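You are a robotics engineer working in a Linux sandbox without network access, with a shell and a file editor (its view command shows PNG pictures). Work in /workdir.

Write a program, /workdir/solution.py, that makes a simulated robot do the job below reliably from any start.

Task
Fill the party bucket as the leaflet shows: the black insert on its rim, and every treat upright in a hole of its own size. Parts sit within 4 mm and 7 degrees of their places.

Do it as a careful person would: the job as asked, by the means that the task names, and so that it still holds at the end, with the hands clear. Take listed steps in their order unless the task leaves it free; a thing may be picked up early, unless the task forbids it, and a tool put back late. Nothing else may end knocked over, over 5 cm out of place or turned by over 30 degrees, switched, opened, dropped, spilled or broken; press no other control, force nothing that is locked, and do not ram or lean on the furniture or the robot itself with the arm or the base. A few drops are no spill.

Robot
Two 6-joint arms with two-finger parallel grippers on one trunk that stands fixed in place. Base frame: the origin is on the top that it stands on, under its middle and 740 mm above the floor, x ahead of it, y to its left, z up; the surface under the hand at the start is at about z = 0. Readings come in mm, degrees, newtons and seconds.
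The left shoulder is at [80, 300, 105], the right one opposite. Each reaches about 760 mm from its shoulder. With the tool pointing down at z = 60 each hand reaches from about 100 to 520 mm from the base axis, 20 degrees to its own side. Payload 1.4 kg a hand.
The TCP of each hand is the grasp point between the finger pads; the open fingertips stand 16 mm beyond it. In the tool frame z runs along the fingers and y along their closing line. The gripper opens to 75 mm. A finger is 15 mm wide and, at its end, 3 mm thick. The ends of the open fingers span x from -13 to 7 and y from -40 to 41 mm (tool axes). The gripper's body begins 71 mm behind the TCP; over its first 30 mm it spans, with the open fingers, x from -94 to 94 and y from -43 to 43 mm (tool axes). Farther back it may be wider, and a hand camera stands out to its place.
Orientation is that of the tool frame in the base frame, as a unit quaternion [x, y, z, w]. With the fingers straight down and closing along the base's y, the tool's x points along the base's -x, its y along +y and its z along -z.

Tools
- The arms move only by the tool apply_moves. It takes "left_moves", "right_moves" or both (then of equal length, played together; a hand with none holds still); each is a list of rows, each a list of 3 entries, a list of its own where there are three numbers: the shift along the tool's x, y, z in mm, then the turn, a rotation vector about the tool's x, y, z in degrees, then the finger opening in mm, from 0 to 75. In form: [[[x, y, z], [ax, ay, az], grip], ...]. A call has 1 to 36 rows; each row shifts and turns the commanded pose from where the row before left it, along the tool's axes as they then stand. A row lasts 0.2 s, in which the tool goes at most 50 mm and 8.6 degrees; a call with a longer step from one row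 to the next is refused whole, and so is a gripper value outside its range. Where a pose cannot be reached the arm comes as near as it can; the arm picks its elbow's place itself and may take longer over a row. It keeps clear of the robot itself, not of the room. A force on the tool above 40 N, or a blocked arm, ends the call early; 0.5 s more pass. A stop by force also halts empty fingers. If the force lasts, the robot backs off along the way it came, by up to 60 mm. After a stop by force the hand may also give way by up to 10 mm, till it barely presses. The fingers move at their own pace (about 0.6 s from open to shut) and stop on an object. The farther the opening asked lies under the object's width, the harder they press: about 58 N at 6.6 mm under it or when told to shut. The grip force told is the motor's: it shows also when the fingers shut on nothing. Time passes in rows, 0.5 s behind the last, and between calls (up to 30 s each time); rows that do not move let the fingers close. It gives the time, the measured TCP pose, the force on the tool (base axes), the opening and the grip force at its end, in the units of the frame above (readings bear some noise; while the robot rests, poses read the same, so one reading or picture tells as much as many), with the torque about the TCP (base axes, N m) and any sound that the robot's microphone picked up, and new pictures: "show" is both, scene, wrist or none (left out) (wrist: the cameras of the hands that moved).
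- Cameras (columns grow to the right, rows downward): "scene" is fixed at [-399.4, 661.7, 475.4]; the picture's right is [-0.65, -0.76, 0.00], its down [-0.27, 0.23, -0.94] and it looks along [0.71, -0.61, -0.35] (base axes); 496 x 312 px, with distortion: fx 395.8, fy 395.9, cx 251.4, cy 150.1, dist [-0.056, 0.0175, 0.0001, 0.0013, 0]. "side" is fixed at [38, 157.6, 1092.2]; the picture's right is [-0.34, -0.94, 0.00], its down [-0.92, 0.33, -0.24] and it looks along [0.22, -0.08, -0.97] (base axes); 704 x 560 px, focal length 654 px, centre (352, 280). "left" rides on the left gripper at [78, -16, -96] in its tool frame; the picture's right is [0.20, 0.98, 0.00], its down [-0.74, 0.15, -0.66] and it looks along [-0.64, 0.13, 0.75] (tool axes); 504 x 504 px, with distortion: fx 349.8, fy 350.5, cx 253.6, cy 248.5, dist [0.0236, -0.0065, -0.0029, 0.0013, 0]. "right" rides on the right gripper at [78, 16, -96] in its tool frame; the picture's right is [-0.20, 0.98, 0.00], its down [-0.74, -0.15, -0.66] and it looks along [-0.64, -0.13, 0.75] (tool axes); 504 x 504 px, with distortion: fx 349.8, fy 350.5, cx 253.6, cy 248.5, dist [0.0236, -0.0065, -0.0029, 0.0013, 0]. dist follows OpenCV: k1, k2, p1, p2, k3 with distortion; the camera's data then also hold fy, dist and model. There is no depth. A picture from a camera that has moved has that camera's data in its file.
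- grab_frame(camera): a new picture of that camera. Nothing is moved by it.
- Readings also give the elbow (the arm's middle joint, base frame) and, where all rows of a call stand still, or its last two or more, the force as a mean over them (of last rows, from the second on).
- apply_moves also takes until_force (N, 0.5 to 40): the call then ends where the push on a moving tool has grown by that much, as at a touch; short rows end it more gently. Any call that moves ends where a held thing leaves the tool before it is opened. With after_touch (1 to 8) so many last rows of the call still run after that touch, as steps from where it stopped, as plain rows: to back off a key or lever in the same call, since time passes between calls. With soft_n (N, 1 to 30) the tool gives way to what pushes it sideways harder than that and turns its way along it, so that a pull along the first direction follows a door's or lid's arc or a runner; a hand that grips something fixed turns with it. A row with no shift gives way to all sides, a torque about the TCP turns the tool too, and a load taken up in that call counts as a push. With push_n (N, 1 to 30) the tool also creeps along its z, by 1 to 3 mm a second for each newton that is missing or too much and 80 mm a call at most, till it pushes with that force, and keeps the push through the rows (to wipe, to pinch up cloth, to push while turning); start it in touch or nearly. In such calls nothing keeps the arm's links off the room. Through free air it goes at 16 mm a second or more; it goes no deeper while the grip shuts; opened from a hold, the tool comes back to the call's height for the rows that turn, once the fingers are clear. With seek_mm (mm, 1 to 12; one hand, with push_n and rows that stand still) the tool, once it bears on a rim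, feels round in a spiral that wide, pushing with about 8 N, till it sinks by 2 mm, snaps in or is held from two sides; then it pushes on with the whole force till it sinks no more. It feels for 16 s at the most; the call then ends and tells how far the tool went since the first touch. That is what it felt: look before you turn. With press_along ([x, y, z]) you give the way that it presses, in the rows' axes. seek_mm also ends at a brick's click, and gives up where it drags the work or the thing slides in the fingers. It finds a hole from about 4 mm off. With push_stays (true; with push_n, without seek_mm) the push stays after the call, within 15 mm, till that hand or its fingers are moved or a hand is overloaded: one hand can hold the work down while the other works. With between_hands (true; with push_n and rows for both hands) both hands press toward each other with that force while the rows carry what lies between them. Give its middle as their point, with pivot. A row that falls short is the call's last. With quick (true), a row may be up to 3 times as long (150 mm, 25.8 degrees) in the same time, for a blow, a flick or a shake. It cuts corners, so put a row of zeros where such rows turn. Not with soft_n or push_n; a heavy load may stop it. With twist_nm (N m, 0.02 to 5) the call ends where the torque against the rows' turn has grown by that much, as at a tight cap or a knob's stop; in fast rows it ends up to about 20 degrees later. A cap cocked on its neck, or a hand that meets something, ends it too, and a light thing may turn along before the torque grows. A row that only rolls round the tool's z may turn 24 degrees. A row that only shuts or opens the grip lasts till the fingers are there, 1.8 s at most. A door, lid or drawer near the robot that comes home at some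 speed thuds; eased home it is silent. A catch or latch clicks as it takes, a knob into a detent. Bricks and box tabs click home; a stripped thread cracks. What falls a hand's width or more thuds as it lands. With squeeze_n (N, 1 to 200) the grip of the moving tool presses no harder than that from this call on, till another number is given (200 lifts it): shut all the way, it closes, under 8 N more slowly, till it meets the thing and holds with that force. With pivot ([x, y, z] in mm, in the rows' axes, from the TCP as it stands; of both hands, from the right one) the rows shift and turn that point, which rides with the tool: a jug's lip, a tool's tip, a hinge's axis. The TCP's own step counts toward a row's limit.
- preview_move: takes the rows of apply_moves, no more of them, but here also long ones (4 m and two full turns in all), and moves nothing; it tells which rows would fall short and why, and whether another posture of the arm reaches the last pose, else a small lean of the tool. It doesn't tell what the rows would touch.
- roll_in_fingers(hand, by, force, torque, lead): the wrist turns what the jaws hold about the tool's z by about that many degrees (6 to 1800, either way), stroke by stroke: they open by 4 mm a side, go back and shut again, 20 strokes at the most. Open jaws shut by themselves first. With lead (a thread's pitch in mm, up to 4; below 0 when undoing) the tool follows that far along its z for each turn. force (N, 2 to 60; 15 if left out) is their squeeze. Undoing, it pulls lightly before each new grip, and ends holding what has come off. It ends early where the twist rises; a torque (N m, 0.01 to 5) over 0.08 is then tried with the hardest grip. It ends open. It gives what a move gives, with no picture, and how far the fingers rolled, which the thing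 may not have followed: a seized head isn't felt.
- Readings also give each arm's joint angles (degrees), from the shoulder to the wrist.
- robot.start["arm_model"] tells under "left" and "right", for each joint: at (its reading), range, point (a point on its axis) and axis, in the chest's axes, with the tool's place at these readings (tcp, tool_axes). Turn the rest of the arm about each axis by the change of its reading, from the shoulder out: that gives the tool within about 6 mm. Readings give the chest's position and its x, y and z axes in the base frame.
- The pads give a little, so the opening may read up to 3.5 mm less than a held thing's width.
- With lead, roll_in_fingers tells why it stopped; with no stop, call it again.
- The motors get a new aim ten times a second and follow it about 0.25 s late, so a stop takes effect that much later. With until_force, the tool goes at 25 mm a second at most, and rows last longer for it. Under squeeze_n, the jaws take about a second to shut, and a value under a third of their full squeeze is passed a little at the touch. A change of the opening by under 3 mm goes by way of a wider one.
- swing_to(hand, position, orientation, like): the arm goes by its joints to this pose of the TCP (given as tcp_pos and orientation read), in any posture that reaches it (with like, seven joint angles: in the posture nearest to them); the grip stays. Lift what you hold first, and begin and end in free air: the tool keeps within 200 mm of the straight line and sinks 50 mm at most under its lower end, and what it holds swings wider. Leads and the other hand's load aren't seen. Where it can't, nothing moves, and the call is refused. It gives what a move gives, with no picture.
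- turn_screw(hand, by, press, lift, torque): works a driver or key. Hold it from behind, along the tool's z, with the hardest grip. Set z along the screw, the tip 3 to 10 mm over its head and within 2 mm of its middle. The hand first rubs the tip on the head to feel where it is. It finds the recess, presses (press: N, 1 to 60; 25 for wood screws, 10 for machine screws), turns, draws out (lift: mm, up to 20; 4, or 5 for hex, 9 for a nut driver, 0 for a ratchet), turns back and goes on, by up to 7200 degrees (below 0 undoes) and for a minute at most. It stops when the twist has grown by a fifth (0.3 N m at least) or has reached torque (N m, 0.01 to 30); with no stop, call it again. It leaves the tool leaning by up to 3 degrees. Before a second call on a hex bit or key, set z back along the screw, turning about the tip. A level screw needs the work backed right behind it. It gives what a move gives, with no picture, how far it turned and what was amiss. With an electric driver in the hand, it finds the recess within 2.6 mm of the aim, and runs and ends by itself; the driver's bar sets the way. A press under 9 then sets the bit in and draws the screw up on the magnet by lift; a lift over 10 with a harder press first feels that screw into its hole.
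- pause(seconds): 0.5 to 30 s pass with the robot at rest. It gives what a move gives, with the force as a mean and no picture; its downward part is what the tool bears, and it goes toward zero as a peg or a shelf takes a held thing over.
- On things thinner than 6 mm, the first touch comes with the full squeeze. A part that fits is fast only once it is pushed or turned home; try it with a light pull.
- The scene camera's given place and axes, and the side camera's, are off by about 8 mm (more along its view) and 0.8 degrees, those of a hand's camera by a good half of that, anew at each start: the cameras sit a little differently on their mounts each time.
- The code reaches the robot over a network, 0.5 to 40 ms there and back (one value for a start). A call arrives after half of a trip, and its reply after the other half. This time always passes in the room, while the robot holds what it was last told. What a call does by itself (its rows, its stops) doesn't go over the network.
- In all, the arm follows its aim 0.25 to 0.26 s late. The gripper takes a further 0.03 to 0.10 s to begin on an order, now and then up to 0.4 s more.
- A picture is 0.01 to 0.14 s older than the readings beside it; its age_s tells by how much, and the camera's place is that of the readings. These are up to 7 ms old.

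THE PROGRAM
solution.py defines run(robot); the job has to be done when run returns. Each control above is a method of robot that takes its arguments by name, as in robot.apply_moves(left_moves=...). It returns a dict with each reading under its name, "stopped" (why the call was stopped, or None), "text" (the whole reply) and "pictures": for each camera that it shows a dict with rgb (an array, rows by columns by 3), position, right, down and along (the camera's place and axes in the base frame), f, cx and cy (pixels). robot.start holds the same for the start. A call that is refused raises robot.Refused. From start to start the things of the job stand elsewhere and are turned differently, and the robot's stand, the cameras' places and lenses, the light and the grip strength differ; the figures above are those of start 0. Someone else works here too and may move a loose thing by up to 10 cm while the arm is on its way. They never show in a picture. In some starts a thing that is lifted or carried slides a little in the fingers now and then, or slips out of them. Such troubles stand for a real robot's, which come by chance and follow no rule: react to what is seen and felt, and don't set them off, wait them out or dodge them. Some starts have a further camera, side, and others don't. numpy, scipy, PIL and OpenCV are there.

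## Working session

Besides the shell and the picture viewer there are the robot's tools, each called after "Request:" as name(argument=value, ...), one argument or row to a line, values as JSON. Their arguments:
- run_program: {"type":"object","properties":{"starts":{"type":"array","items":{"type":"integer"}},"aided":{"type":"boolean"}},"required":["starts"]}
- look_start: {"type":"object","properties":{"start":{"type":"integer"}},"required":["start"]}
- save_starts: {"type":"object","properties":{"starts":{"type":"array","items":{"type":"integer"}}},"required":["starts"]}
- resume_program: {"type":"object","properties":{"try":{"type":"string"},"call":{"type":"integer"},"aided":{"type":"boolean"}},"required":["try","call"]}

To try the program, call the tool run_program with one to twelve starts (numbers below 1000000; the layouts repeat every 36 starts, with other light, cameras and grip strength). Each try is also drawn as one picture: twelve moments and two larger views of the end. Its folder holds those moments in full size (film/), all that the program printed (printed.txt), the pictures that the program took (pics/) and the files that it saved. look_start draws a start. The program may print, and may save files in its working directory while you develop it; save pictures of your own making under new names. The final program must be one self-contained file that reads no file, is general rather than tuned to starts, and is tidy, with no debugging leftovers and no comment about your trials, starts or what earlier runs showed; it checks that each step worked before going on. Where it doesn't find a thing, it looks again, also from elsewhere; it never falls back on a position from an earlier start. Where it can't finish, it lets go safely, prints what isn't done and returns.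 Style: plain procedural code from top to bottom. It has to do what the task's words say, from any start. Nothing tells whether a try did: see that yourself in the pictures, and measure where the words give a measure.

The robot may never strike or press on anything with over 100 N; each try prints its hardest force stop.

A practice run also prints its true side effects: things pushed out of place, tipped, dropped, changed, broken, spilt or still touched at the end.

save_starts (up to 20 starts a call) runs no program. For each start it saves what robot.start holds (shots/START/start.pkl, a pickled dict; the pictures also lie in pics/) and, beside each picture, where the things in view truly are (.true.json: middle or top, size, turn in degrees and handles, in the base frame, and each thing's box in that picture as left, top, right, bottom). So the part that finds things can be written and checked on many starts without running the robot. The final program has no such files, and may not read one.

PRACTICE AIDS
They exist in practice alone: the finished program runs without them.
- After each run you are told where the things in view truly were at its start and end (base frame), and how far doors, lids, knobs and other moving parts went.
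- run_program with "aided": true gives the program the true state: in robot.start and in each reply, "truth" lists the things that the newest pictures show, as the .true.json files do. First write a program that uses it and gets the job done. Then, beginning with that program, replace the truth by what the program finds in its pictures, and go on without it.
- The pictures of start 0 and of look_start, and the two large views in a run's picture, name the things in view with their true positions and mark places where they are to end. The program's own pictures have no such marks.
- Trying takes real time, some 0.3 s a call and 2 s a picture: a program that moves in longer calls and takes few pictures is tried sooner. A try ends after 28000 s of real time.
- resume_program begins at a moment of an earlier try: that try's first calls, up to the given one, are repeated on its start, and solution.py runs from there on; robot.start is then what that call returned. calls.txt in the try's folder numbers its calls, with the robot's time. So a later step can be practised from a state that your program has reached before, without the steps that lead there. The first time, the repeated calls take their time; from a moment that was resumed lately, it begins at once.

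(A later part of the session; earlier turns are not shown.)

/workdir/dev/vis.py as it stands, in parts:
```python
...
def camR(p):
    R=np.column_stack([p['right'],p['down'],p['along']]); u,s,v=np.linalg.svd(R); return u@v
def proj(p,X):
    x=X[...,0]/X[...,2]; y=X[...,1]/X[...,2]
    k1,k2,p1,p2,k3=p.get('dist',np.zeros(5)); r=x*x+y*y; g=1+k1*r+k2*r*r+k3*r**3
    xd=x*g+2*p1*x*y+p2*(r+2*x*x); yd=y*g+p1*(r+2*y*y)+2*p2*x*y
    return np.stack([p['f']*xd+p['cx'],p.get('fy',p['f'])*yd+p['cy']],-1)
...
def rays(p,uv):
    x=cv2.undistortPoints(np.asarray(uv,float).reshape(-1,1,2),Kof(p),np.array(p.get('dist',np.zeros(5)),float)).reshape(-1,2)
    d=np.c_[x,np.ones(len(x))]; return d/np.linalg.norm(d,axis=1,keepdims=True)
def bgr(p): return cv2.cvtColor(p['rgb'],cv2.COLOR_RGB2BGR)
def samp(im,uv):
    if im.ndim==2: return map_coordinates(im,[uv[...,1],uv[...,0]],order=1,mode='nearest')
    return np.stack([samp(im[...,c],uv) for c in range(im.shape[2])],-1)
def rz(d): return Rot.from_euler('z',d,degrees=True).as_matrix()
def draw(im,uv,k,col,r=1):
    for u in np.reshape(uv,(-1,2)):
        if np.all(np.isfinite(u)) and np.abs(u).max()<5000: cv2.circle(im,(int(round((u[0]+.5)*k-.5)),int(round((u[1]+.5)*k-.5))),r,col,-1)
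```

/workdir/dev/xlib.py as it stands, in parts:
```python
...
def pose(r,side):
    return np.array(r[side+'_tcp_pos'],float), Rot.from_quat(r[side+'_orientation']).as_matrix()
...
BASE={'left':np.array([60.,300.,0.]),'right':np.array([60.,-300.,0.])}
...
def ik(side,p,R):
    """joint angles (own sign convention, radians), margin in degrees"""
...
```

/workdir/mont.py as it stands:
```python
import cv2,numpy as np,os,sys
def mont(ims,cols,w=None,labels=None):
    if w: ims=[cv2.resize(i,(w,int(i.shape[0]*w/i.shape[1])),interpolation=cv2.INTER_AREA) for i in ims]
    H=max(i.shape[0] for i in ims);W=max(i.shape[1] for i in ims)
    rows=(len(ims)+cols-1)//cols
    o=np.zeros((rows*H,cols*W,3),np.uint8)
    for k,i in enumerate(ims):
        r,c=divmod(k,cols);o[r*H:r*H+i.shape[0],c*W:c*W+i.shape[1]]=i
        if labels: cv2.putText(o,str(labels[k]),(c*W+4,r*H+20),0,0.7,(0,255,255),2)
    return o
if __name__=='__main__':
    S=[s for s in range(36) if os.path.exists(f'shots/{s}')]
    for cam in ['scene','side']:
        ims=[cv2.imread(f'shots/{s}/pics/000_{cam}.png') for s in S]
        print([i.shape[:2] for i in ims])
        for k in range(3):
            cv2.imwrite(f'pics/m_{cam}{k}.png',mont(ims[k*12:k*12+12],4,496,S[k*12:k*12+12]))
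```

View /workdir/pics/a.png

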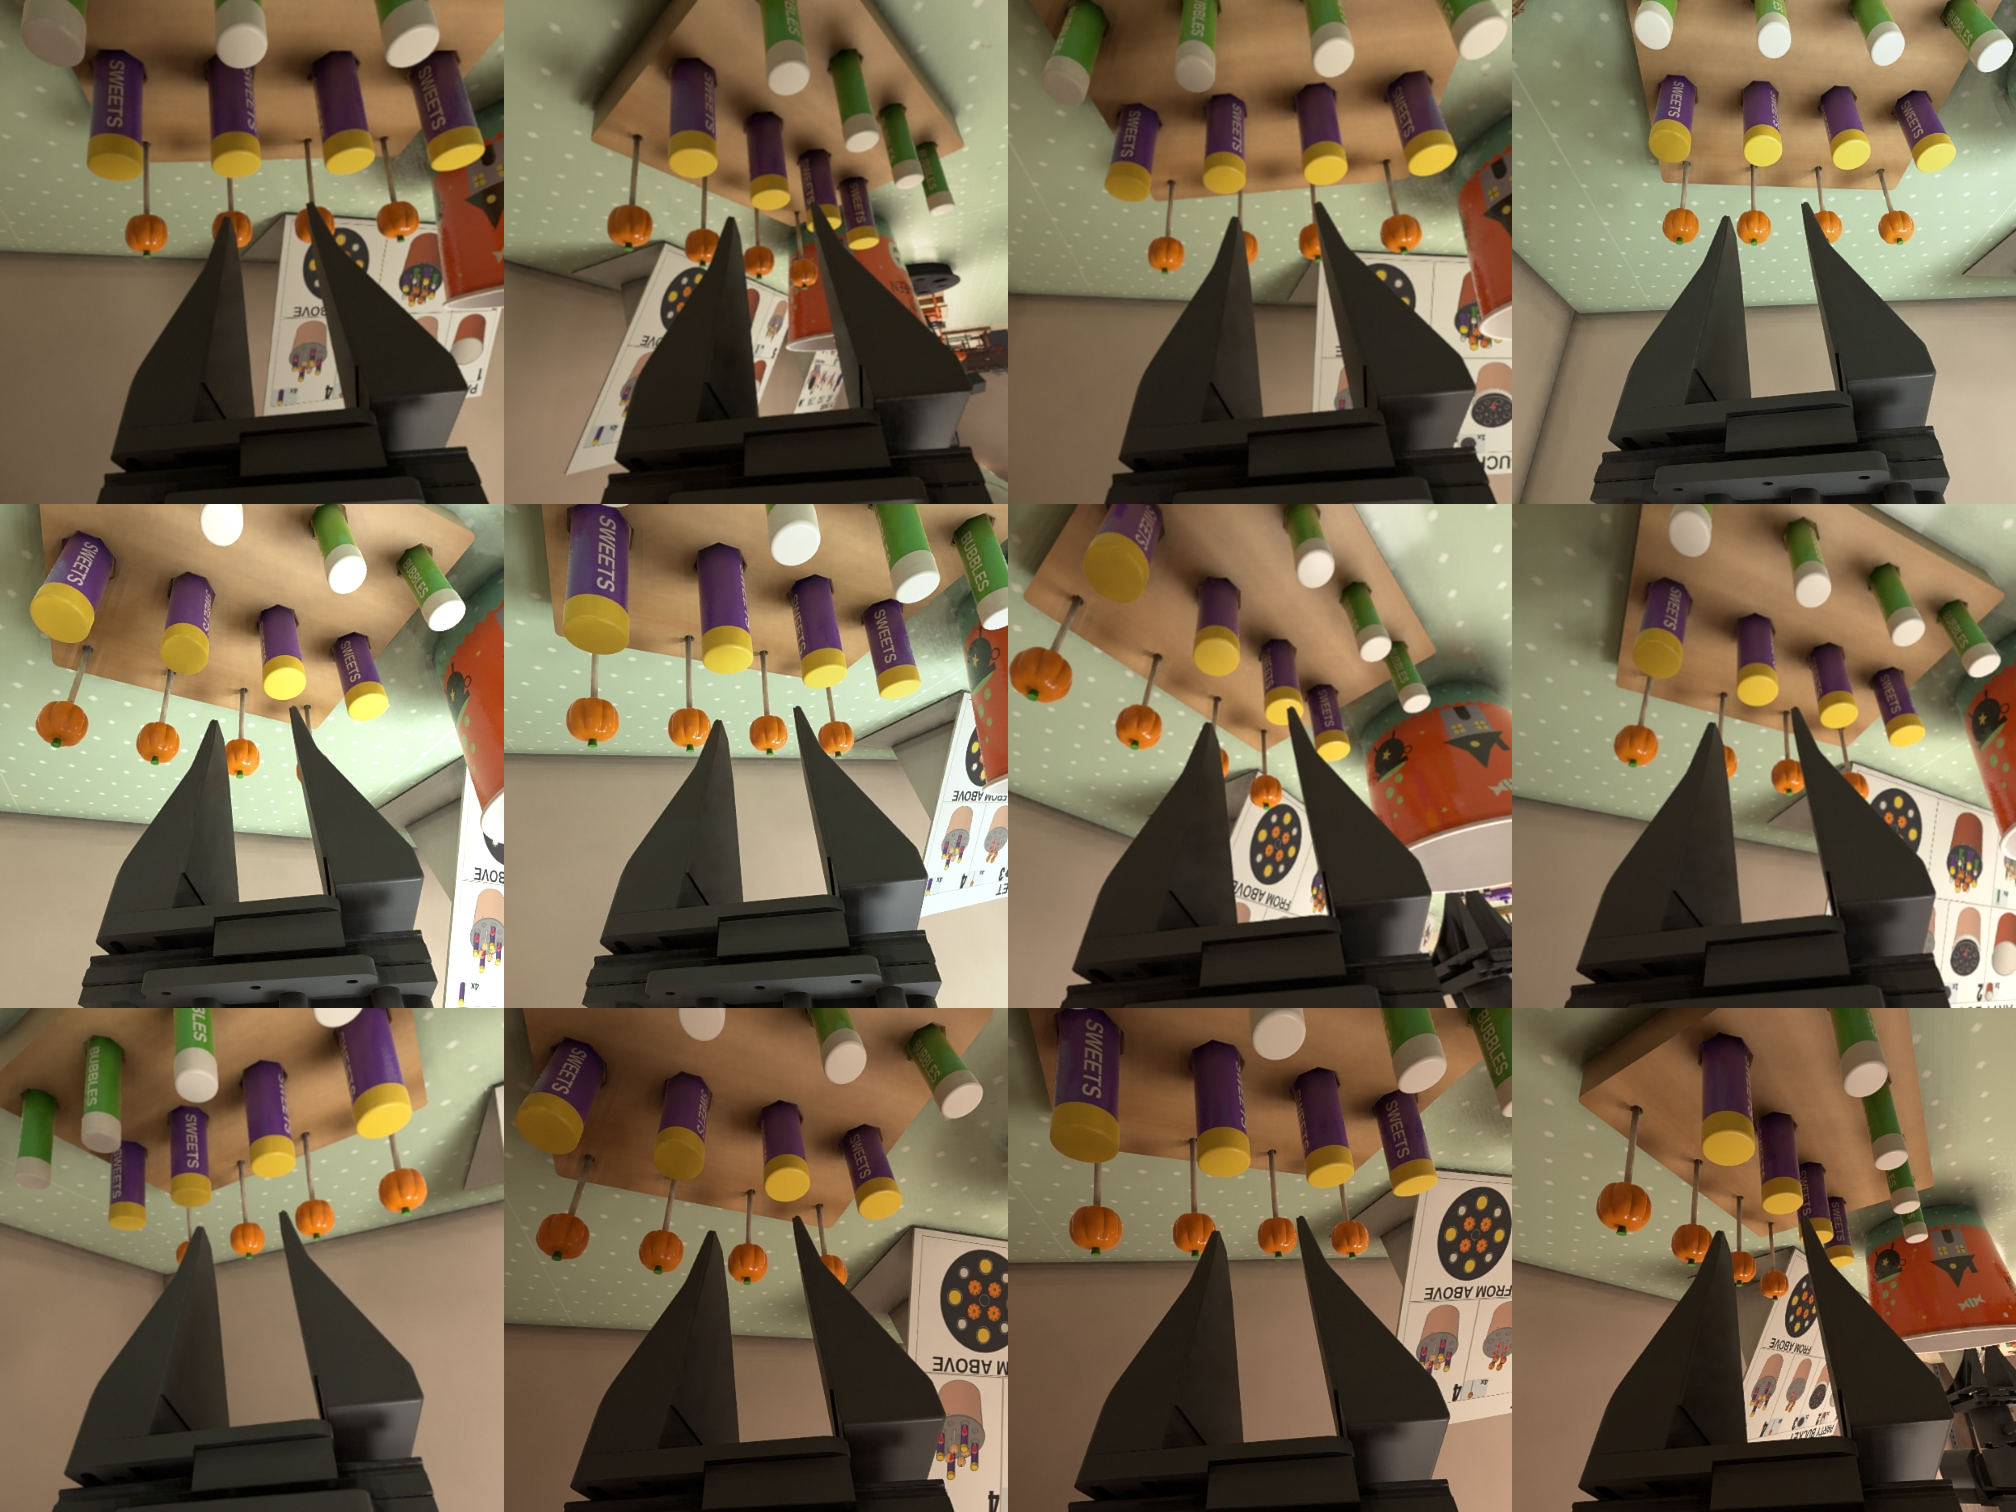

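```bash
cd /workdir && cat > dev/ins1.py <<'E'
import sys; sys.path.insert(0,'dev')
from vis import *
from xlib import *
from scipy.optimize import least_squares
G0=np.array([60,62,29,12.75,8.75,2.5,2.0,3.0,80,27])
def ring(c,r,z,n):
    a=np.linspace(0,2*np.pi,n,endpoint=False); d=np.c_[np.cos(a),np.sin(a),0*a]
    return np.array([c[0],c[1],z])+r*d,d
def model(g,o,sel=None):
    P=[];D=[];K=[];V=[]
    p,d=ring((0,0),89,0,120); near=((o-p)*d).sum(1)>0
    if sel is not None: near=sel[0]
    p[near,2]-=g[7]
    # plug hides the contrast
    v=p-o; hit=p+v*((-g[9]-p[:,2])/v[:,2])[:,None]
    P.append(p);D.append(d);K.append(np.zeros(120));V.append(~(near&(np.hypot(hit[:,0],hit[:,1])<g[8]+2)))
    p,d=ring((0,0),g[8],-g[9],120); v=p-o; hit=p+v*((-g[7]-p[:,2])/v[:,2])[:,None]
    P.append(p);D.append(d);K.append(np.zeros(120)+4);V.append((((o-p)*d).sum(1)>0)&(np.hypot(hit[:,0],hit[:,1])>91))
    for k,(off,n) in enumerate(((0,24),(45,24),(45,8))):
        for j in range(4):
            a=np.radians(off+90*j); c=g[k]*np.array([np.cos(a),np.sin(a)])
            p,d=ring(c,g[3+k],-g[6],n); v=o-p; v/=np.linalg.norm(v,axis=1,keepdims=True)
            hid=(v*d).sum(1)*g[6]>v[:,2]*2.0
            if sel is not None: hid=sel[1+k*4+j]
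            p=np.where(hid[:,None],p+d*2+[0,0,g[6]],p)
            P.append(p);D.append(d);K.append(np.zeros(n)+1+k);V.append(np.ones(n,bool))
            if sel is None: near=near; S.append(hid)
    if sel is None: S.insert(0,near)
    return np.vstack(P),np.vstack(D),np.concatenate(K),np.concatenate(V)
S=[]
FM={}
def fingermask(L,side):
    g=np.array([cv2.cvtColor(e['r']['pictures'][side]['rgb'],cv2.COLOR_RGB2GRAY) for e in L if e['tag']=='view' and e['side']==side])
    m=(np.percentile(g,85,axis=0)<90); m[:170]=0
    n,lab=cv2.connectedComponents(m.astype(np.uint8)); m=lab==lab[495,250]
    return cv2.dilate(m.astype(np.uint8),np.ones((9,9)))>0
def measure(p,lum,mask,R,t,g,rng):
    S.clear(); P,D,K,V=model(g,-R.T@t); sel=list(S)
    T=np.c_[-D[:,1],D[:,0],0*K]
    u=proj(p,P@R.T+t); tt=proj(p,(P+T*.1)@R.T+t)-u; tt/=np.linalg.norm(tt,axis=1,keepdims=True); n=np.c_[tt[:,1],-tt[:,0]]
    n*=np.sign(((proj(p,(P+D*.1)@R.T+t)-u)*n).sum(1))[:,None]
    s=np.arange(-rng-1,rng+1.01,.5); uv=u[:,None]+s[None,:,None]*n[:,None]
    pr=sum(samp(lum,uv+tt[:,None]*k) for k in (-1,0,1))/3
    gr=(pr[:,4:]-pr[:,:-4]); s=s[2:-2]
    i=np.clip(gr.argmax(1),1,len(s)-2); a,b,c=[gr[np.arange(len(i)),i+k] for k in (-1,0,1)]
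    off=s[i]+.5*np.clip((a-c)/(2*(a-2*b+c)-1e-9),-1,1)
    ok=V&(u.min(1)>4)&(u.max(1)<499)&(samp(mask.astype(float),u)<.01)&(b>0.06*np.sqrt(pr.mean(1))*0+.25)
    return sel,ok,u+off[:,None]*n,n,K
def fit(p,mask,R,t,g=G0):
    lum=np.sqrt(cv2.GaussianBlur(p['rgb'].astype(np.float32).mean(2),(0,0),.6))
    dark=cv2.GaussianBlur((lum<np.sqrt(115)).astype(np.float32),(0,0),3); dark[mask]=.5
    best=(-1e9,)
    pin,_=ring((0,0),82,0,48);pout,_=ring((0,0),97,0,48)
    sh=np.stack(np.meshgrid(np.arange(-50,51,2.),np.arange(-50,51,2.)),-1).reshape(-1,1,2)
    for sc in (.92,.96,1,1.04,1.08):
        a=proj(p,pin@R.T+t*sc)+sh;b=proj(p,pout@R.T+t*sc)+sh
        ins=(b.min(-1)>0)&(b.max(-1)<503)
        v=((samp(dark,a)-samp(dark,b))*ins).sum(1)
        if v.max()>best[0]: best=(v.max(),sc,sh[v.argmax(),0])
    t=t*best[1]; u=proj(p,t); a,b=rays(p,[u,u+best[2]]); dR=Rot.from_rotvec(np.cross(a,b)).as_matrix(); R=dR@R;t=dR@t
    R0=R.copy()
    for rng in (10,7,5,3,2,2):
        sel,ok,m,n,K=measure(p,lum,mask,R,t,g,rng)
        if rng==10: ok&=(K==0)|(K==4)
        P=model(g,-R.T@t,sel)[0]
        def res(x):
            Rn=R@Rot.from_rotvec(x[:3]).as_matrix()
            return np.r_[((proj(p,P[ok]@Rn.T+t+x[3:])-m[ok])*n[ok]).sum(1),Rot.from_matrix(R0.T@Rn).as_rotvec()*20]
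        o=least_squares(res,np.zeros(6),loss='cauchy',f_scale=rng/4); R=R@Rot.from_rotvec(o.x[:3]).as_matrix(); t=t+o.x[3:]
    return dict(R=R,t=t,sel=sel,ok=ok,m=m,n=n,K=K,p=p,med=np.median(np.abs(o.fun)),P=P)
if __name__=='__main__':
    from mont import mont
    g=G0.copy()
    for rep in range(2):
      F=[]
      for s in sys.argv[1:]:
        L=pickle.load(open(f'runs/005_start{s}/log.pkl','rb')); mask=fingermask(L,'left')
        for e in L:
            if e['tag']!='view' or e['side']!='left': continue
            p=e['r']['pictures']['left']; T=[t for t in e['r']['truth'] if t['name']=='treat insert'][0]
            Rc=camR(p); f=fit(p,mask,Rc.T@rz(T['yaw']),Rc.T@(np.r_[T['centre'][:2],27]-p['position']),g); f['e']=e; f['T']=T; f['s']=s; F.append(f)
      print([round(f['med'],2) for f in F])
      good=[f for f in F if f['med']<.4][::3]
      def res(x):
        out=[]
        for k,f in enumerate(good):
            y=x[10+6*k:16+6*k]; R=f['R']@Rot.from_rotvec(y[:3]).as_matrix(); P=model(x[:10],-f['R'].T@f['t'],f['sel'])[0]; ok=f['ok']
            out.append(((proj(f['p'],P[ok]@R.T+f['t']+y[3:])-f['m'][ok])*f['n'][ok]).sum(1))
        return np.concatenate(out)
      o=least_squares(res,np.r_[g,np.zeros(6*len(good))],loss='cauchy',f_scale=.4,max_nfev=8,x_scale='jac'); g=o.x[:10]; print(g,np.median(np.abs(o.fun)))
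    pickle.dump(F,open('dev/F.pkl','wb'))
    ims=[]
    for f in F[::15]:
        im=cv2.resize(bgr(f['p'])[:330],None,fx=2,fy=2); im=(255*(im/255.)**.6).astype(np.uint8); draw(im,proj(f['p'],f['P'][f['ok']]@f['R'].T+f['t']),2,(0,255,0)); ims.append(im)
    cv2.imwrite('pics/a.png',mont(ims,2,800))
E
export PYTHONPATH=/workdir; time python3 dev/ins1.py 1 2 4 6
```

```text
Traceback (most recent call last):
  File "/workdir/dev/ins1.py", line 2, in <module>
    from vis import *
  File "/workdir/dev/vis.py", line 1, in <module>
    import numpy as np, cv2, pickle
ModuleNotFoundError: No module named 'cv2'

real	0m0.454s
user	0m0.310s
sys	0m0.062s
```

View /workdir/pics/a.png

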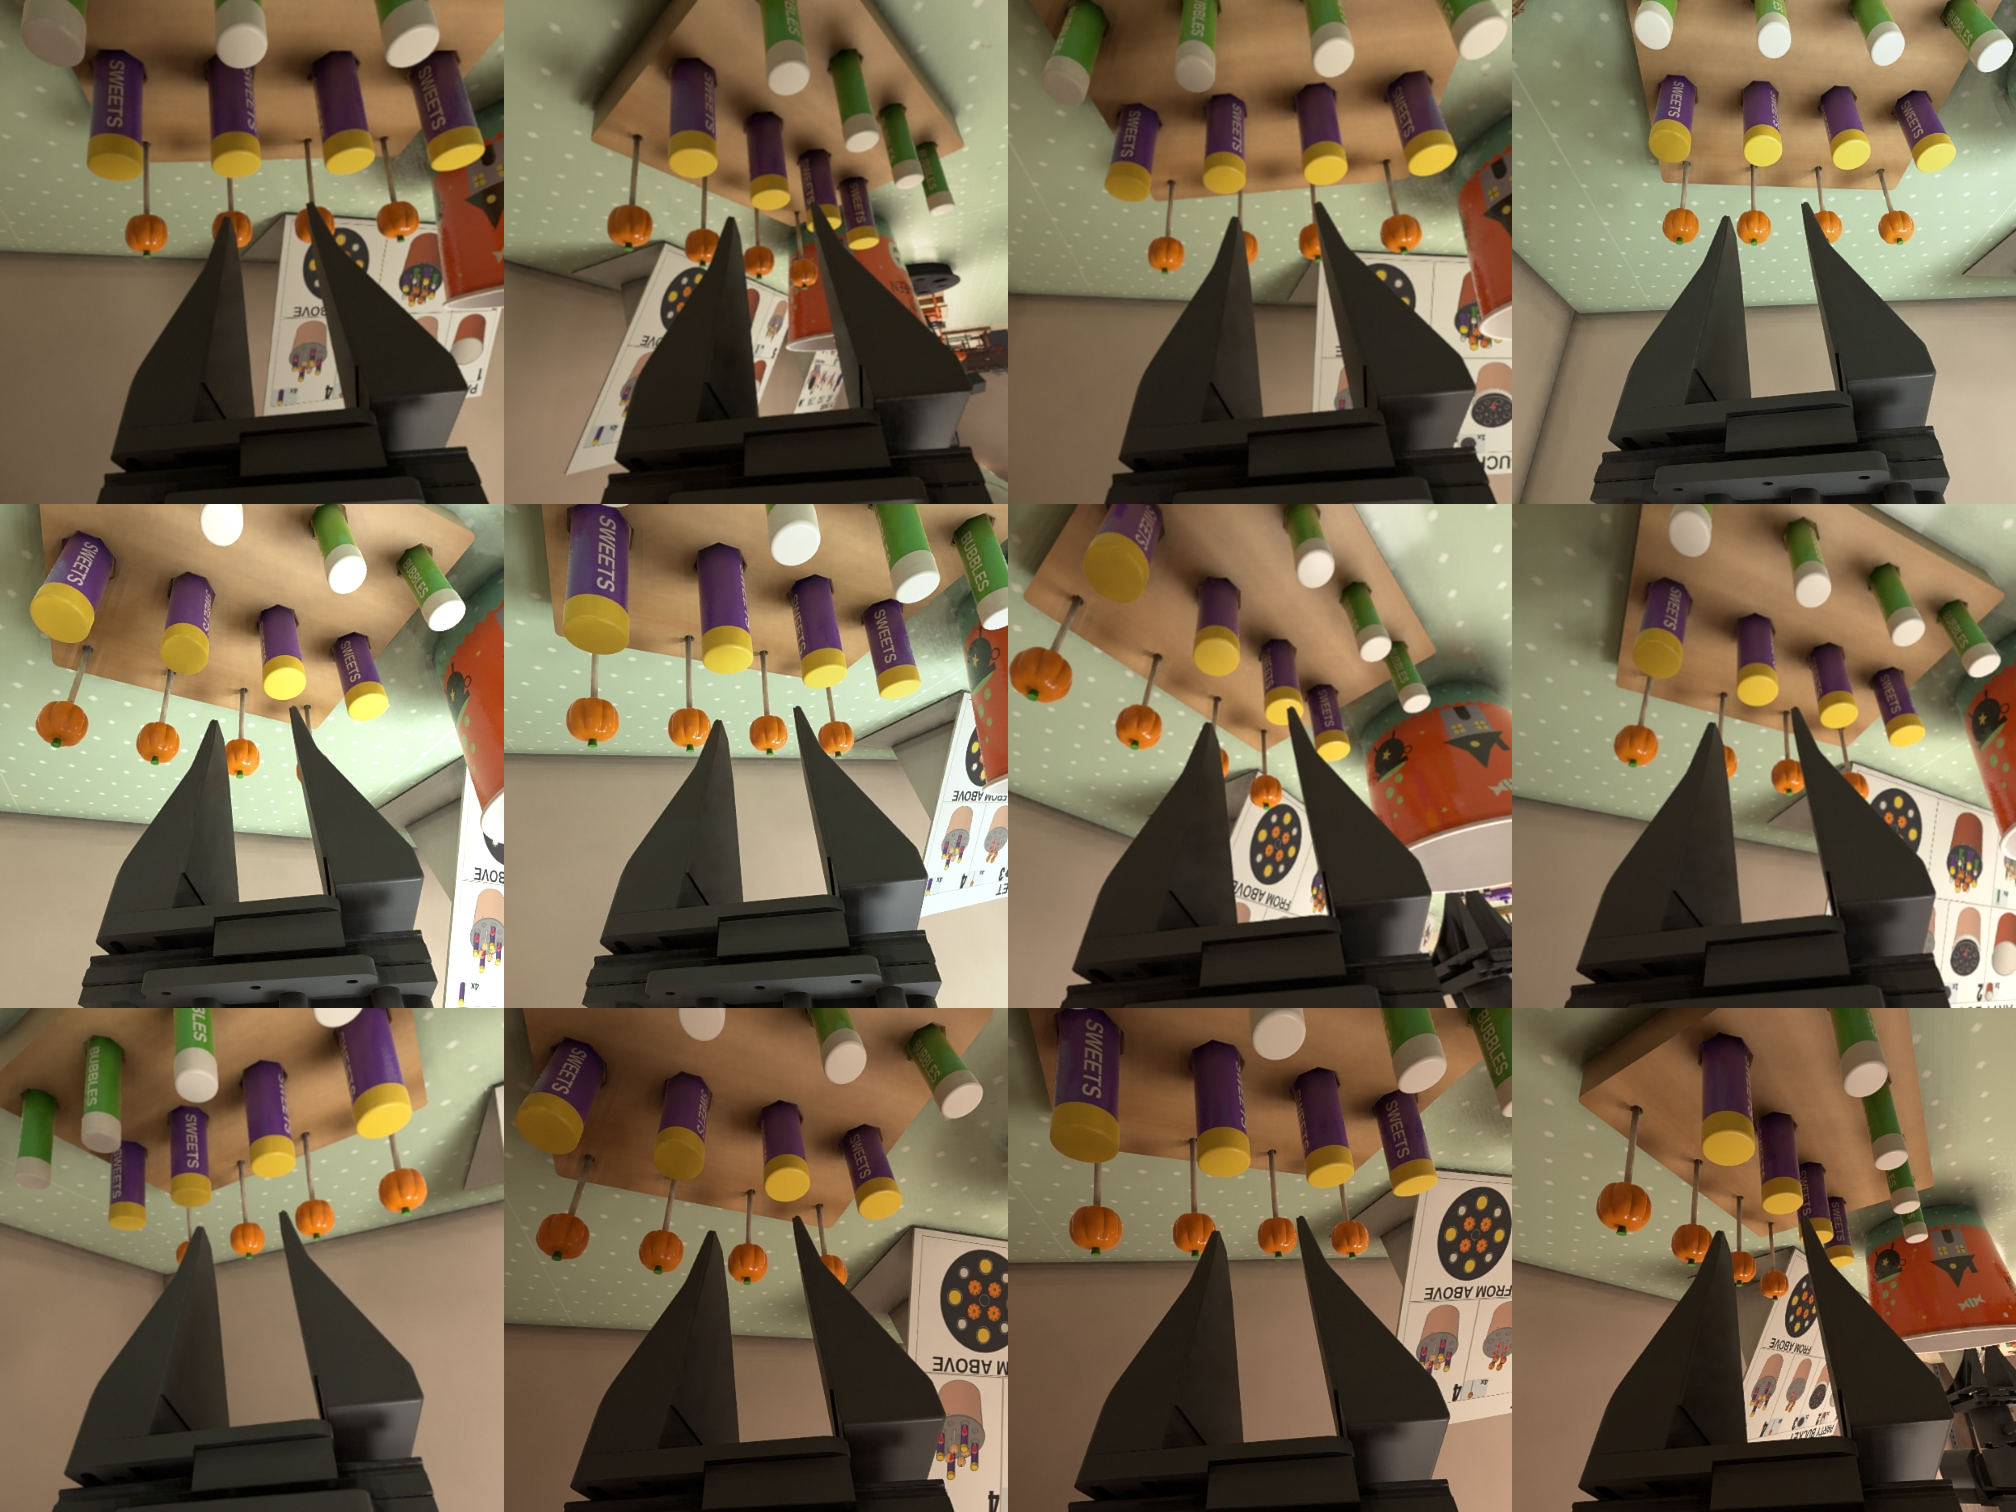

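```bash
cd /workdir && cp mont.py dev/ && time python3 dev/ins1.py 1 2 4 6
```

```text
[np.float64(0.26), np.float64(0.29), np.float64(0.32), np.float64(0.23), np.float64(0.45), np.float64(0.19), np.float64(0.23), np.float64(0.44), np.float64(0.24), np.float64(0.17), np.float64(0.21), np.float64(0.22), np.float64(0.21), np.float64(0.24), np.float64(0.21), np.float64(0.21), np.float64(0.27), np.float64(0.28), np.float64(0.2), np.float64(0.22), np.float64(1.02), np.float64(0.25), np.float64(0.31), np.float64(0.22), np.float64(0.23), np.float64(0.24), np.float64(0.26), np.float64(0.24), np.float64(0.41), np.float64(0.22), np.float64(0.22), np.float64(0.21), np.float64(0.35), np.float64(0.23), np.float64(0.23), np.float64(0.24), np.float64(0.23), np.float64(0.3), np.float64(0.27), np.float64(0.22), np.float64(0.26), np.float64(0.36), np.float64(0.18), np.float64(0.27), np.float64(0.24), np.float64(0.27), np.float64(0.26), np.float64(0.35), np.float64(0.29), np.float64(0.49), np.float64(0.26), np.float64(0.21), np.float64(0.24), np.float64(0.37), np.float64(0.25), np.float64(0.25), np.float64(0.27), np.float64(0.29), np.float64(0.33), np.float64(0.28), np.float64(0.23), np.float64(0.26), np.float64(0.46), np.float64(0.25), np.float64(0.32), np.float64(0.3), np.float64(0.28), np.float64(0.19), np.float64(0.28), np.float64(0.26), np.float64(0.21), np.float64(0.35), np.float64(0.18), np.float64(0.22), np.float64(0.2), np.float64(0.37), np.float64(0.27), np.float64(0.19), np.float64(0.2), np.float64(0.2), np.float64(0.21), np.float64(0.19), np.float64(0.25), np.float64(0.39), np.float64(0.22), np.float64(0.18), np.float64(0.26), np.float64(0.19)]
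[60.   62.   29.   12.75  8.75  2.5   2.    3.   80.   27.  ] 0.24755032022894
[np.float64(0.26), np.float64(0.29), np.float64(0.32), np.float64(0.23), np.float64(0.45), np.float64(0.19), np.float64(0.23), np.float64(0.44), np.float64(0.24), np.float64(0.17), np.float64(0.21), np.float64(0.22), np.float64(0.21), np.float64(0.24), np.float64(0.21), np.float64(0.21), np.float64(0.27), np.float64(0.28), np.float64(0.2), np.float64(0.22), np.float64(1.02), np.float64(0.25), np.float64(0.31), np.float64(0.22), np.float64(0.23), np.float64(0.24), np.float64(0.26), np.float64(0.24), np.float64(0.41), np.float64(0.22), np.float64(0.22), np.float64(0.21), np.float64(0.35), np.float64(0.23), np.float64(0.23), np.float64(0.24), np.float64(0.23), np.float64(0.3), np.float64(0.27), np.float64(0.22), np.float64(0.26), np.float64(0.36), np.float64(0.18), np.float64(0.27), np.float64(0.24), np.float64(0.27), np.float64(0.26), np.float64(0.35), np.float64(0.29), np.float64(0.49), np.float64(0.26), np.float64(0.21), np.float64(0.24), np.float64(0.37), np.float64(0.25), np.float64(0.25), np.float64(0.27), np.float64(0.29), np.float64(0.33), np.float64(0.28), np.float64(0.23), np.float64(0.26), np.float64(0.46), np.float64(0.25), np.float64(0.32), np.float64(0.3), np.float64(0.28), np.float64(0.19), np.float64(0.28), np.float64(0.26), np.float64(0.21), np.float64(0.35), np.float64(0.18), np.float64(0.22), np.float64(0.2), np.float64(0.37), np.float64(0.27), np.float64(0.19), np.float64(0.2), np.float64(0.2), np.float64(0.21), np.float64(0.19), np.float64(0.25), np.float64(0.39), np.float64(0.22), np.float64(0.18), np.float64(0.26), np.float64(0.19)]
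[60.   62.   29.   12.75  8.75  2.5   2.    3.   80.   27.  ] 0.24755032022894
real	2m46.630s
user	2m27.870s
sys	0m10.948s
```

```bash
cd /workdir && cat > dev/kerr.py <<'E'
import sys; sys.path.insert(0,'dev')
from vis import *
from xlib import *
from scipy.optimize import least_squares
F=pickle.load(open('dev/F.pkl','rb'))
def Rm(ax,a): return Rot.from_rotvec(np.array(ax,float)*a).as_matrix()
def fk(side,q):
    q=np.radians(q); R=Rm([0,0,1],q[0]); pts=[BASE[side]]; ax=[np.array([0,0,1.])]
    p=BASE[side]+R@[20,0,105]; pts.append(p); ax.append(R[:,1]); R=R@Rm([0,1,0],q[1])
    p=p+R@[0,0,264]; pts.append(p); ax.append(R[:,1]); R=R@Rm([0,1,0],q[2]-np.pi/2)
    p=p+R@[245,0,60]; pts.append(p); ax.append(R[:,1]); R=R@Rm([0,1,0],q[3]-np.pi/2)
    p=p+R@[0,0,-74]; pts.append(p); ax.append(R[:,0]); R=R@Rm([1,0,0],q[4])
    pts.append(p); ax.append(R[:,2]); R=R@Rm([0,0,1],q[5])
    return p+R@[-44,0,-166.3],R@np.diag([-1.,1,-1]),np.array(pts),np.array(ax)
for s in '1246':
    fs=[f for f in F if f['s']==s and f['med']<.34]
    T=fs[-1]['T']; fs=[f for f in fs if f['T']['centre']==T['centre']]
    Ro=rz(T['yaw']);to=np.r_[T['centre'][:2],27]
    rows=[]
    for f in fs:
        p=f['p'];Rc=camR(p); Rt=Ro@f['R'].T; ct=to-Rt@f['t']
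        pr,Rr=pose(f['e']['r'],'left'); q=ik('left',pr,Rr)[0]
        f['q']=q; f['dR']=np.degrees(Rot.from_matrix(Rt@Rc.T).as_rotvec()); f['dc']=ct-p['position']; f['dtcp']=ct+Rt@Rc.T@(pr-p['position'])-pr
        if s in'14': print(s,q.round(0),'rot(world)',f['dR'],'rot(tool)',Rr.T@f['dR'],'cam',f['dc'],'tcp',f['dtcp'])
    a=fk('left',q); print(a[0]-pr,np.abs(a[1]-Rr).max())
    print(s,'cam in tool',np.mean([pose(f['e']['r'],'left')[1].T@(f['p']['position']-pose(f['e']['r'],'left')[0]) for f in fs],0),np.std([pose(f['e']['r'],'left')[1].T@(f['p']['position']-pose(f['e']['r'],'left')[0]) for f in fs],0))
E
python3 dev/kerr.py
```

```text
1 [ 29.  -3. 107.  71.  -0.  -7.] rot(world) [ 0.1  -1.27  2.85] rot(tool) [ 0.15 -1.2  -2.87] cam [-3.27  0.44 -0.04] tcp [-3.68  4.26  1.68]
1 [ 18. -13. 120.  66.   6.  38.] rot(world) [-0.23 -1.51  2.95] rot(tool) [ 0.89 -0.65 -3.14] cam [-0.99 -0.76  1.38] tcp [-3.29  0.8   2.  ]
1 [ 19. -15. 120.  60.  11.  34.] rot(world) [-0.44 -1.85  2.66] rot(tool) [ 0.81 -0.72 -3.08] cam [-1.35 -2.23  1.13] tcp [-3.61 -0.52  1.94]
1 [ 34.  -7. 111.  75.   1.  43.] rot(world) [ 0.14 -1.05  2.8 ] rot(tool) [ 0.9  -0.37 -2.83] cam [-0.03  0.46  1.83] tcp [-2.32  0.77  2.06]
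1 [ 23.  -6. 109.  77.   0. -23.] rot(world) [ 0.26 -1.42  2.92] rot(tool) [-0.27 -1.42 -2.93] cam [-4.03  0.57 -0.3 ] tcp [-2.56  5.07  1.76]
1 [ 40. -20. 115.  75. -13. -53.] rot(world) [-0.11 -1.25  2.71] rot(tool) [-0.99 -1.22 -2.54] cam [-5.57  1.71 -0.8 ] tcp [-3.68  6.55  1.52]
1 [ 23. -10. 107.  75.   4.  23.] rot(world) [-0.21 -1.44  3.01] rot(tool) [ 0.71 -0.85 -3.15] cam [-1.77 -0.48  1.28] tcp [-3.76  1.94  2.31]
1 [ 44. -17. 126.  59. -26. -67.] rot(world) [-0.59 -0.98  2.59] rot(tool) [-1.15 -1.1  -2.34] cam [-5.8   2.23 -1.35] tcp [-3.56  6.87  0.9 ]
1 [ 32.  -4. 107.  71.   2.  18.] rot(world) [ 0.02 -1.32  2.99] rot(tool) [ 0.65 -0.86 -3.09] cam [-1.89  0.31  0.94] tcp [-4.04  2.62  1.98]
1 [ 24.  -6. 106.  76.  -0.  -6.] rot(world) [ 0.16 -1.3   3.02] rot(tool) [ 0.06 -1.27 -3.04] cam [-3.33  0.25  0.16] tcp [-3.58  4.49  2.  ]
1 [ 24.  -5. 115.  68.  -1. -25.] rot(world) [ 0.22 -1.42  2.93] rot(tool) [-0.41 -1.38 -2.93] cam [-4.39  0.3  -0.37] tcp [-2.95  4.97  1.78]
1 [ 33. -15. 120.  66.  -9. -49.] rot(world) [-0.01 -1.39  2.76] rot(tool) [-1.01 -1.3  -2.61] cam [-5.37  1.01 -0.68] tcp [-3.    5.81  1.75]
1 [ 26.  -1. 109.  68.  -1. -15.] rot(world) [ 0.1  -1.34  2.89] rot(tool) [-0.04 -1.33 -2.89] cam [-3.8   0.13 -0.2 ] tcp [-3.41  4.34  1.74]
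1 [ 30. -13. 118.  64. -13. -53.] rot(world) [-0.27 -1.3   2.66] rot(tool) [-1.04 -1.29 -2.47] cam [-5.39  1.75 -1.01] tcp [-2.69  6.22  1.44]
1 [ 25. -17. 115.  74.   6.  36.] rot(world) [-0.11 -1.5   3.06] rot(tool) [ 0.8  -0.62 -3.26] cam [-0.43 -0.75  1.36] tcp [-3.17  0.71  1.99]
1 [ 21. -16. 124.  65.  13.  61.] rot(world) [-0.14 -1.71  2.88] rot(tool) [ 0.95 -0.07 -3.21] cam [ 0.64 -0.94  1.99] tcp [-2.13 -1.36  1.6 ]
1 [ 25.  -5. 109.  69.   4.  30.] rot(world) [ 0.   -1.33  2.76] rot(tool) [ 0.75 -0.76 -2.87] cam [-1.05 -1.02  0.98] tcp [-3.05  0.78  1.85]
1 [ 24. -16. 115.  71.   7.  34.] rot(world) [-0.27 -1.56  2.91] rot(tool) [ 0.79 -0.6  -3.16] cam [-0.76 -0.74  1.37] tcp [-3.3   0.8   1.97]
1 [ 28.  -1. 112.  68.   0.  13.] rot(world) [ 0.23 -1.24  2.95] rot(tool) [ 0.56 -1.09 -2.97] cam [-2.06 -0.08  0.36] tcp [-3.43  2.9   1.71]
[-0.  0.  0.] 1.1102230246251565e-16
1 cam in tool [ 78.3  -15.56 -97.  ] [0.41 0.19 0.17]
[ 0. -0. -0.] 2.220446049250313e-16
2 cam in tool [ 77.95 -16.56 -96.76] [0.25 0.22 0.18]
4 [ 9.  5. 99. 71. -0. -7.] rot(world) [-1.45 -6.22  2.88] rot(tool) [ 1.43 -6.14 -3.05] cam [ -6.24  -2.09 -11.56] tcp [ 1.87  0.29 -2.37]
4 [  7.  -2. 105.  72.   0.   3.] rot(world) [-1.59 -6.12  3.09] rot(tool) [ 2.36 -5.76 -3.29] cam [ -5.29  -2.89 -10.47] tcp [ 2.2  -0.72 -2.31]
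4 [ 14.   2. 102.  75.   1.  44.] rot(world) [-0.56 -5.93  3.08] rot(tool) [ 5.24 -2.68 -3.21] cam [-0.71  3.09 -3.68] tcp [ 4.81  3.86 -1.21]
4 [  4. -15. 112.  65.   2.   5.] rot(world) [-2.13 -6.18  2.18] rot(tool) [ 2.26 -5.77 -3.02] cam [-3.62 -4.73 -6.98] tcp [ 1.95 -3.19  2.87]
4 [  4.   2. 101.  76.  -0. -23.] rot(world) [-2.05 -6.12  3.17] rot(tool) [-0.16 -6.45 -3.17] cam [-11.03  -3.3  -14.35] tcp [-0.65 -1.9  -4.94]
4 [  6.  -7. 111.  69.  -3. -24.] rot(world) [-1.92 -6.13  2.68] rot(tool) [-0.43 -6.42 -2.67] cam [ -8.62  -3.84 -12.42] tcp [ 0.55 -2.11 -1.89]
4 [ 18. -12. 110.  72. -13. -51.] rot(world) [-0.97 -6.27  2.59] rot(tool) [-3.32 -5.74 -1.74] cam [-9.94 -0.77 -9.67] tcp [-1.01  2.6   1.82]
4 [ 4. -1. 99. 74.  3. 23.] rot(world) [-1.79 -6.06  2.85] rot(tool) [ 3.89 -4.6  -3.44] cam [-2.57 -2.21 -6.52] tcp [ 3.16 -0.91 -0.16]
4 [ 22.  -9. 120.  56. -26. -64.] rot(world) [-1.05 -5.91  2.38] rot(tool) [-4.13 -4.93 -0.5 ] cam [-8.81  1.03 -6.66] tcp [-1.75  4.3   4.57]
4 [12.  4. 99. 71.  2. 18.] rot(world) [-0.97 -6.34  2.98] rot(tool) [ 3.71 -4.99 -3.38] cam [-3.06  0.12 -8.02] tcp [ 3.21  2.37 -1.2 ]
4 [ 6.  3. 98. 75. -0. -7.] rot(world) [-1.73 -6.    3.11] rot(tool) [ 1.39 -6.03 -3.2 ] cam [ -7.01  -2.97 -11.68] tcp [ 1.31 -0.82 -2.91]
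4 [ -1. -15. 113.  68.   7.  27.] rot(world) [-2.53 -5.92  2.51] rot(tool) [ 4.08 -4.18 -3.7 ] cam [-1.63 -4.23 -4.36] tcp [ 2.99 -3.61  1.76]
4 [  5.   3. 107.  68.  -1. -26.] rot(world) [-1.94 -6.11  2.89] rot(tool) [-0.5  -6.4  -2.87] cam [-10.44  -3.67 -13.77] tcp [-0.34 -2.24 -3.99]
4 [ 13.  -6. 113.  64. -10. -49.] rot(world) [-1.54 -6.21  2.74] rot(tool) [-3.03 -5.89 -2.13] cam [-10.57  -1.41 -10.94] tcp [-0.8   1.15  0.34]
4 [  8.   8. 100.  68.  -1. -16.] rot(world) [-1.7  -6.21  3.09] rot(tool) [ 0.57 -6.41 -3.11] cam [ -8.36  -2.2  -13.02] tcp [ 0.71  0.13 -3.34]
4 [ 11.  -4. 111.  63. -14. -52.] rot(world) [-1.96 -6.05  2.61] rot(tool) [-3.32 -5.77 -1.71] cam [-10.76  -1.51 -10.24] tcp [-1.41  0.44  1.32]
4 [  7.  -9. 109.  72.   6.  35.] rot(world) [-1.51 -6.12  2.81] rot(tool) [ 4.64 -3.54 -3.69] cam [-0.25 -0.79 -3.74] tcp [4.47 0.14 0.82]
4 [  7.   4. 101.  69.   3.  29.] rot(world) [-1.35 -6.12  3.  ] rot(tool) [ 4.31 -4.14 -3.54] cam [-1.58 -0.45 -6.19] tcp [ 3.94  0.95 -0.86]
[-0.  0.  0.] 3.3306690738754696e-16
4 cam in tool [ 77.89 -16.63 -96.75] [0.29 0.27 0.15]
[-0.  0.  0.] 2.220446049250313e-16
6 cam in tool [ 78.26 -16.89 -96.92] [0.45 0.23 0.19]
```

```bash
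cd /workdir && cat >> dev/kerr.py <<'E'
print('-----')
def grav(q):
    p,R,pts,ax=fk('left',q); g=np.array([0,0,-1.])
    ms=[(1.5,(pts[1]+pts[2])/2,1),(1.0,(pts[2]+pts[3])/2,2),(.45,pts[3],3),(.4,pts[4],4),(.9,p+R@[-40,0,-90],5)]
    return np.array([sum(np.cross(c-pts[j],m*g)@ax[j] for m,c,l in ms if l>=j) for j in range(6)])*9.81e-3
for s in '1246':
    fs=[f for f in F if f['s']==s and f['med']<.34 and 'q' in f]
    T=fs[-1]['T']
    L=pickle.load(open(f'runs/005_start{s}/log.pkl','rb')); L=[e for e in L if e['side']=='left']
    for f in fs:
        k=[i for i,e in enumerate(L) if e['r']['t']==f['e']['r']['t']][0]
        qc=ik('left',*L[k]['cmd'])[0]; f['dq']=np.sign(f['q']-ik('left',*L[k-1]['cmd'])[0]); f['g']=grav(f['q']); f['lag']=qc-f['q']
    for name,sig in (('off',(3,0,0,0)),('off+grav',(3,.3,0,0)),('off+back',(3,0,.3,0)),('all',(3,.3,.3,0)),('off+base',(3,0,0,5))):
        S=np.r_[[sig[0]]*6,[3]*3,[.4]*3,[.4,.4,1,.4],[sig[1]]*6,[sig[2]]*6,[sig[3]]*3]
        def res(y):
            x=y*S; out=[]
            for f in fs:
                p=f['p']; pr,Rr=fk('left',f['q'])[:2]; Rtc=Rr.T@camR(p); ttc=Rr.T@(p['position']-pr)
                pt,Rt=fk('left',f['q']+x[:6]+x[16:22]*f['g']+x[22:28]*f['dq'])[:2]; pt=pt+x[28:31]
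                Rc=Rt@Rot.from_rotvec(np.radians(x[9:12])).as_matrix()@Rtc; c=pt+Rt@(ttc+x[6:9])
                Ro=rz(T['yaw']+x[15]); to=np.r_[T['centre'][:2],27]+x[12:15]
                out+=[np.degrees(Rot.from_matrix(Rc@f['R']@Ro.T).as_rotvec())/.15,(Rc@f['t']+c-to)/.4]
            return np.r_[np.concatenate(out),y]
        o=least_squares(res,np.zeros(31),method='lm'); r=o.fun[:-31].reshape(-1,6)*[.15,.15,.15,.4,.4,.4]; x=o.x*S
        print(s,name,'rms',r.std(0),'\n    off',x[:6],'mount',x[6:12],'obj',x[12:16],*([x[16:22]] if sig[1] else []),*([x[22:28]] if sig[2] else []),*([x[28:]] if sig[3] else []))
    print('lag',np.mean([f['lag'] for f in fs],0),np.std([f['lag'] for f in fs],0))
E
python3 dev/kerr.py | sed -n '/-----/,$p'
```

```text
-----
1 off rms [0.07 0.05 0.1  0.26 0.42 0.28] 
    off [ 0.95 -0.7   0.91 -1.44 -0.56  2.47] mount [ 2.7   3.35 -4.67 -0.32 -0.01 -0.19] obj [0.47 0.06 0.78 0.67]
1 off+grav rms [0.07 0.05 0.1  0.28 0.4  0.21] 
    off [ 0.95 -0.97  0.84 -1.45 -0.55  2.46] mount [ 2.81  3.35 -4.33 -0.32 -0.01 -0.19] obj [ 0.29 -0.04  0.57  0.66] [ 0.    0.05  0.01  0.25 -0.04 -0.  ]
1 off+back rms [0.07 0.05 0.06 0.25 0.28 0.25] 
    off [ 0.95 -0.64  0.91 -1.47 -0.57  2.33] mount [ 2.83  3.3  -4.94 -0.31 -0.05 -0.18] obj [0.48 0.1  0.89 0.54] [-0.1   0.02 -0.   -0.01 -0.05 -0.02]
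1 all rms [0.08 0.05 0.06 0.24 0.27 0.2 ] 
    off [ 0.96 -0.9   0.82 -1.45 -0.57  2.33] mount [ 2.92  3.28 -4.55 -0.31 -0.05 -0.18] obj [0.34 0.02 0.68 0.55] [0.   0.05 0.01 0.22 0.01 0.  ] [-0.1   0.01  0.   -0.   -0.05 -0.02]
1 off+base rms [0.06 0.05 0.1  0.22 0.44 0.23] 
    off [ 0.19 -0.47  0.41 -1.2  -0.57  2.63] mount [ 2.6   3.28 -4.31 -0.36 -0.   -0.2 ] obj [ 0.02 -0.01  0.07  0.09] [-3.04  2.23 -1.75]
lag [ 0.17  0.03 -0.01  0.14 -0.25 -0.27] [0.29 0.3  0.38 0.26 0.23 0.31]
2 off rms [0.15 0.06 0.09 0.31 0.65 1.58] 
    off [ 0.47 -2.16  2.49 -4.26  0.43  0.25] mount [-6.66 -0.05 -2.9  -0.25  0.21  0.01] obj [5.14 0.93 0.53 0.34]
2 off+grav rms [0.12 0.23 0.1  0.38 0.71 0.4 ] 
    off [ 0.56 -4.28  7.78 -4.57  0.29  0.21] mount [-7.23 -0.2  -4.56 -0.36  0.24  0.02] obj [1.9  0.29 1.47 0.37] [ 0.    0.25 -0.76  0.91  0.72 -0.  ]
2 off+back rms [0.12 0.16 0.05 0.38 0.55 1.4 ] 
    off [ 0.49 -2.32  3.02 -4.66  0.42  0.28] mount [-6.99 -0.08 -4.79 -0.26  0.21  0.01] obj [4.36 0.77 0.69 0.38] [-0.09  0.12 -0.05  0.01 -0.05 -0.04]
2 all rms [0.11 0.22 0.05 0.39 0.63 0.4 ] 
    off [ 0.59 -4.19  7.66 -4.56  0.26  0.19] mount [-7.09 -0.28 -4.79 -0.38  0.21  0.02] obj [1.95 0.3  1.6  0.38] [ 0.    0.24 -0.75  0.83  0.79 -0.  ] [-0.09 -0.02 -0.03 -0.03 -0.04 -0.04]
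2 off+base rms [0.07 0.05 0.1  0.2  0.53 0.24] 
    off [-0.01 -0.45  0.46 -4.15  0.39  0.49] mount [-7.54  0.13  0.65 -0.31  0.39  0.02] obj [ 0.1   0.   -0.03  0.08] [-15.59  -0.42   0.77]
lag [ 0.1  -0.01 -0.1   0.13 -0.09 -0.2 ] [0.2  0.23 0.27 0.23 0.14 0.25]
4 off rms [0.14 0.09 0.09 0.36 0.97 1.92] 
    off [ 2.22 -3.02  3.4  -5.53 -2.56  1.39] mount [ 1.54 -3.12 -1.47 -0.25 -0.74  0.05] obj [5.25 0.65 1.14 0.33]
4 off+grav rms [0.1  0.29 0.09 0.47 1.05 0.57] 
    off [ 2.18 -5.67  8.21 -5.59 -2.5   1.74] mount [ 0.97 -2.89 -2.18 -0.24 -0.67  0.06] obj [2.5  0.21 2.38 0.63] [ 0.    0.34 -0.74  0.98  0.73 -0.  ]
4 off+back rms [0.12 0.18 0.09 0.38 0.96 1.79] 
    off [ 2.18 -3.17  3.56 -5.61 -2.49  1.44] mount [ 1.4  -3.   -1.9  -0.19 -0.68  0.05] obj [4.84 0.59 1.33 0.34] [0.01 0.14 0.01 0.01 0.04 0.05]
4 all rms [0.11 0.29 0.08 0.47 1.04 0.57] 
    off [ 2.17 -5.66  8.35 -5.74 -2.49  1.76] mount [ 0.93 -2.86 -2.54 -0.23 -0.65  0.06] obj [2.49 0.2  2.16 0.63] [ 0.    0.34 -0.74  0.99  0.72 -0.  ] [0.01 0.01 0.   0.02 0.03 0.04]
4 off+base rms [0.06 0.07 0.09 0.19 0.36 0.24] 
    off [ 1.23 -0.35 -0.21 -4.94 -2.46  2.18] mount [ 0.53 -2.98  4.6  -0.33 -0.47  0.06] obj [ 0.14 -0.01  0.01  0.12] [-21.41   1.77  -0.24]
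lag [ 0.04  0.07 -0.26  0.29 -0.05 -0.04] [0.18 0.25 0.24 0.2  0.24 0.29]
6 off rms [0.07 0.1  0.09 0.66 0.91 1.22] 
    off [-0.93  1.83 -1.75  3.51 -0.05  2.35] mount [ 1.16 -2.49  1.04 -0.11  0.41  0.06] obj [-3.58 -1.12  0.95 -0.91]
6 off+grav rms [0.11 0.23 0.09 0.49 0.81 0.49] 
    off [-0.86  3.29 -6.88  3.79 -0.03  2.2 ] mount [ 1.77 -2.77  3.57 -0.08  0.52  0.07] obj [-1.77 -0.42 -0.23 -1.  ] [ 0.   -0.2   0.75 -0.14 -0.9  -0.  ]
6 off+back rms [0.12 0.19 0.07 0.54 0.69 0.88] 
    off [-0.87  2.24 -2.32  3.71 -0.11  2.44] mount [ 1.66 -2.76  2.16 -0.18  0.37  0.06] obj [-2.35 -0.7   0.73 -0.75] [-0.15 -0.18  0.01 -0.02 -0.05 -0.06]
6 all rms [0.13 0.23 0.07 0.43 0.62 0.48] 
    off [-0.84  3.27 -6.48  3.72 -0.08  2.36] mount [ 1.86 -2.88  2.8  -0.14  0.47  0.06] obj [-1.57 -0.39  0.16 -0.82] [ 0.   -0.18  0.69 -0.21 -0.74  0.  ] [-0.14 -0.03  0.01  0.01 -0.05 -0.05]
6 off+base rms [0.06 0.09 0.09 0.39 0.45 0.24] 
    off [ 0.1  -0.47  0.08  4.1  -0.07  2.11] mount [ 1.44 -2.91 -3.67 -0.1   0.3   0.06] obj [-0.1  -0.01  0.27 -0.13] [15.87  1.2  -6.72]
lag [ 0.07 -0.06 -0.05  0.19 -0.06 -0.04] [0.2  0.29 0.35 0.27 0.16 0.33]
```

```bash
cd /workdir && python3 - <<'E'
import sys; sys.path.insert(0,'dev')
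from vis import *
L=pickle.load(open('runs/005_start2/log.pkl','rb'))
V=[e for e in L if e['tag']=='fing' and e['side']=='right']
print([e['r']['right_finger_gap'] for e in V])
out=[]
for e in (V[1],V[3]):
    im=bgr(e['r']['pictures']['right'])[180:504]
    im=cv2.resize((255*np.clip(im/150.,0,1)**.6).astype(np.uint8),None,fx=3,fy=3,interpolation=cv2.INTER_CUBIC)
    out.append(im)
cv2.imwrite('pics/z.png',np.vstack(out))
E
```

```text
[74.9, 55.1, 34.9, 14.8, 0.1]
```

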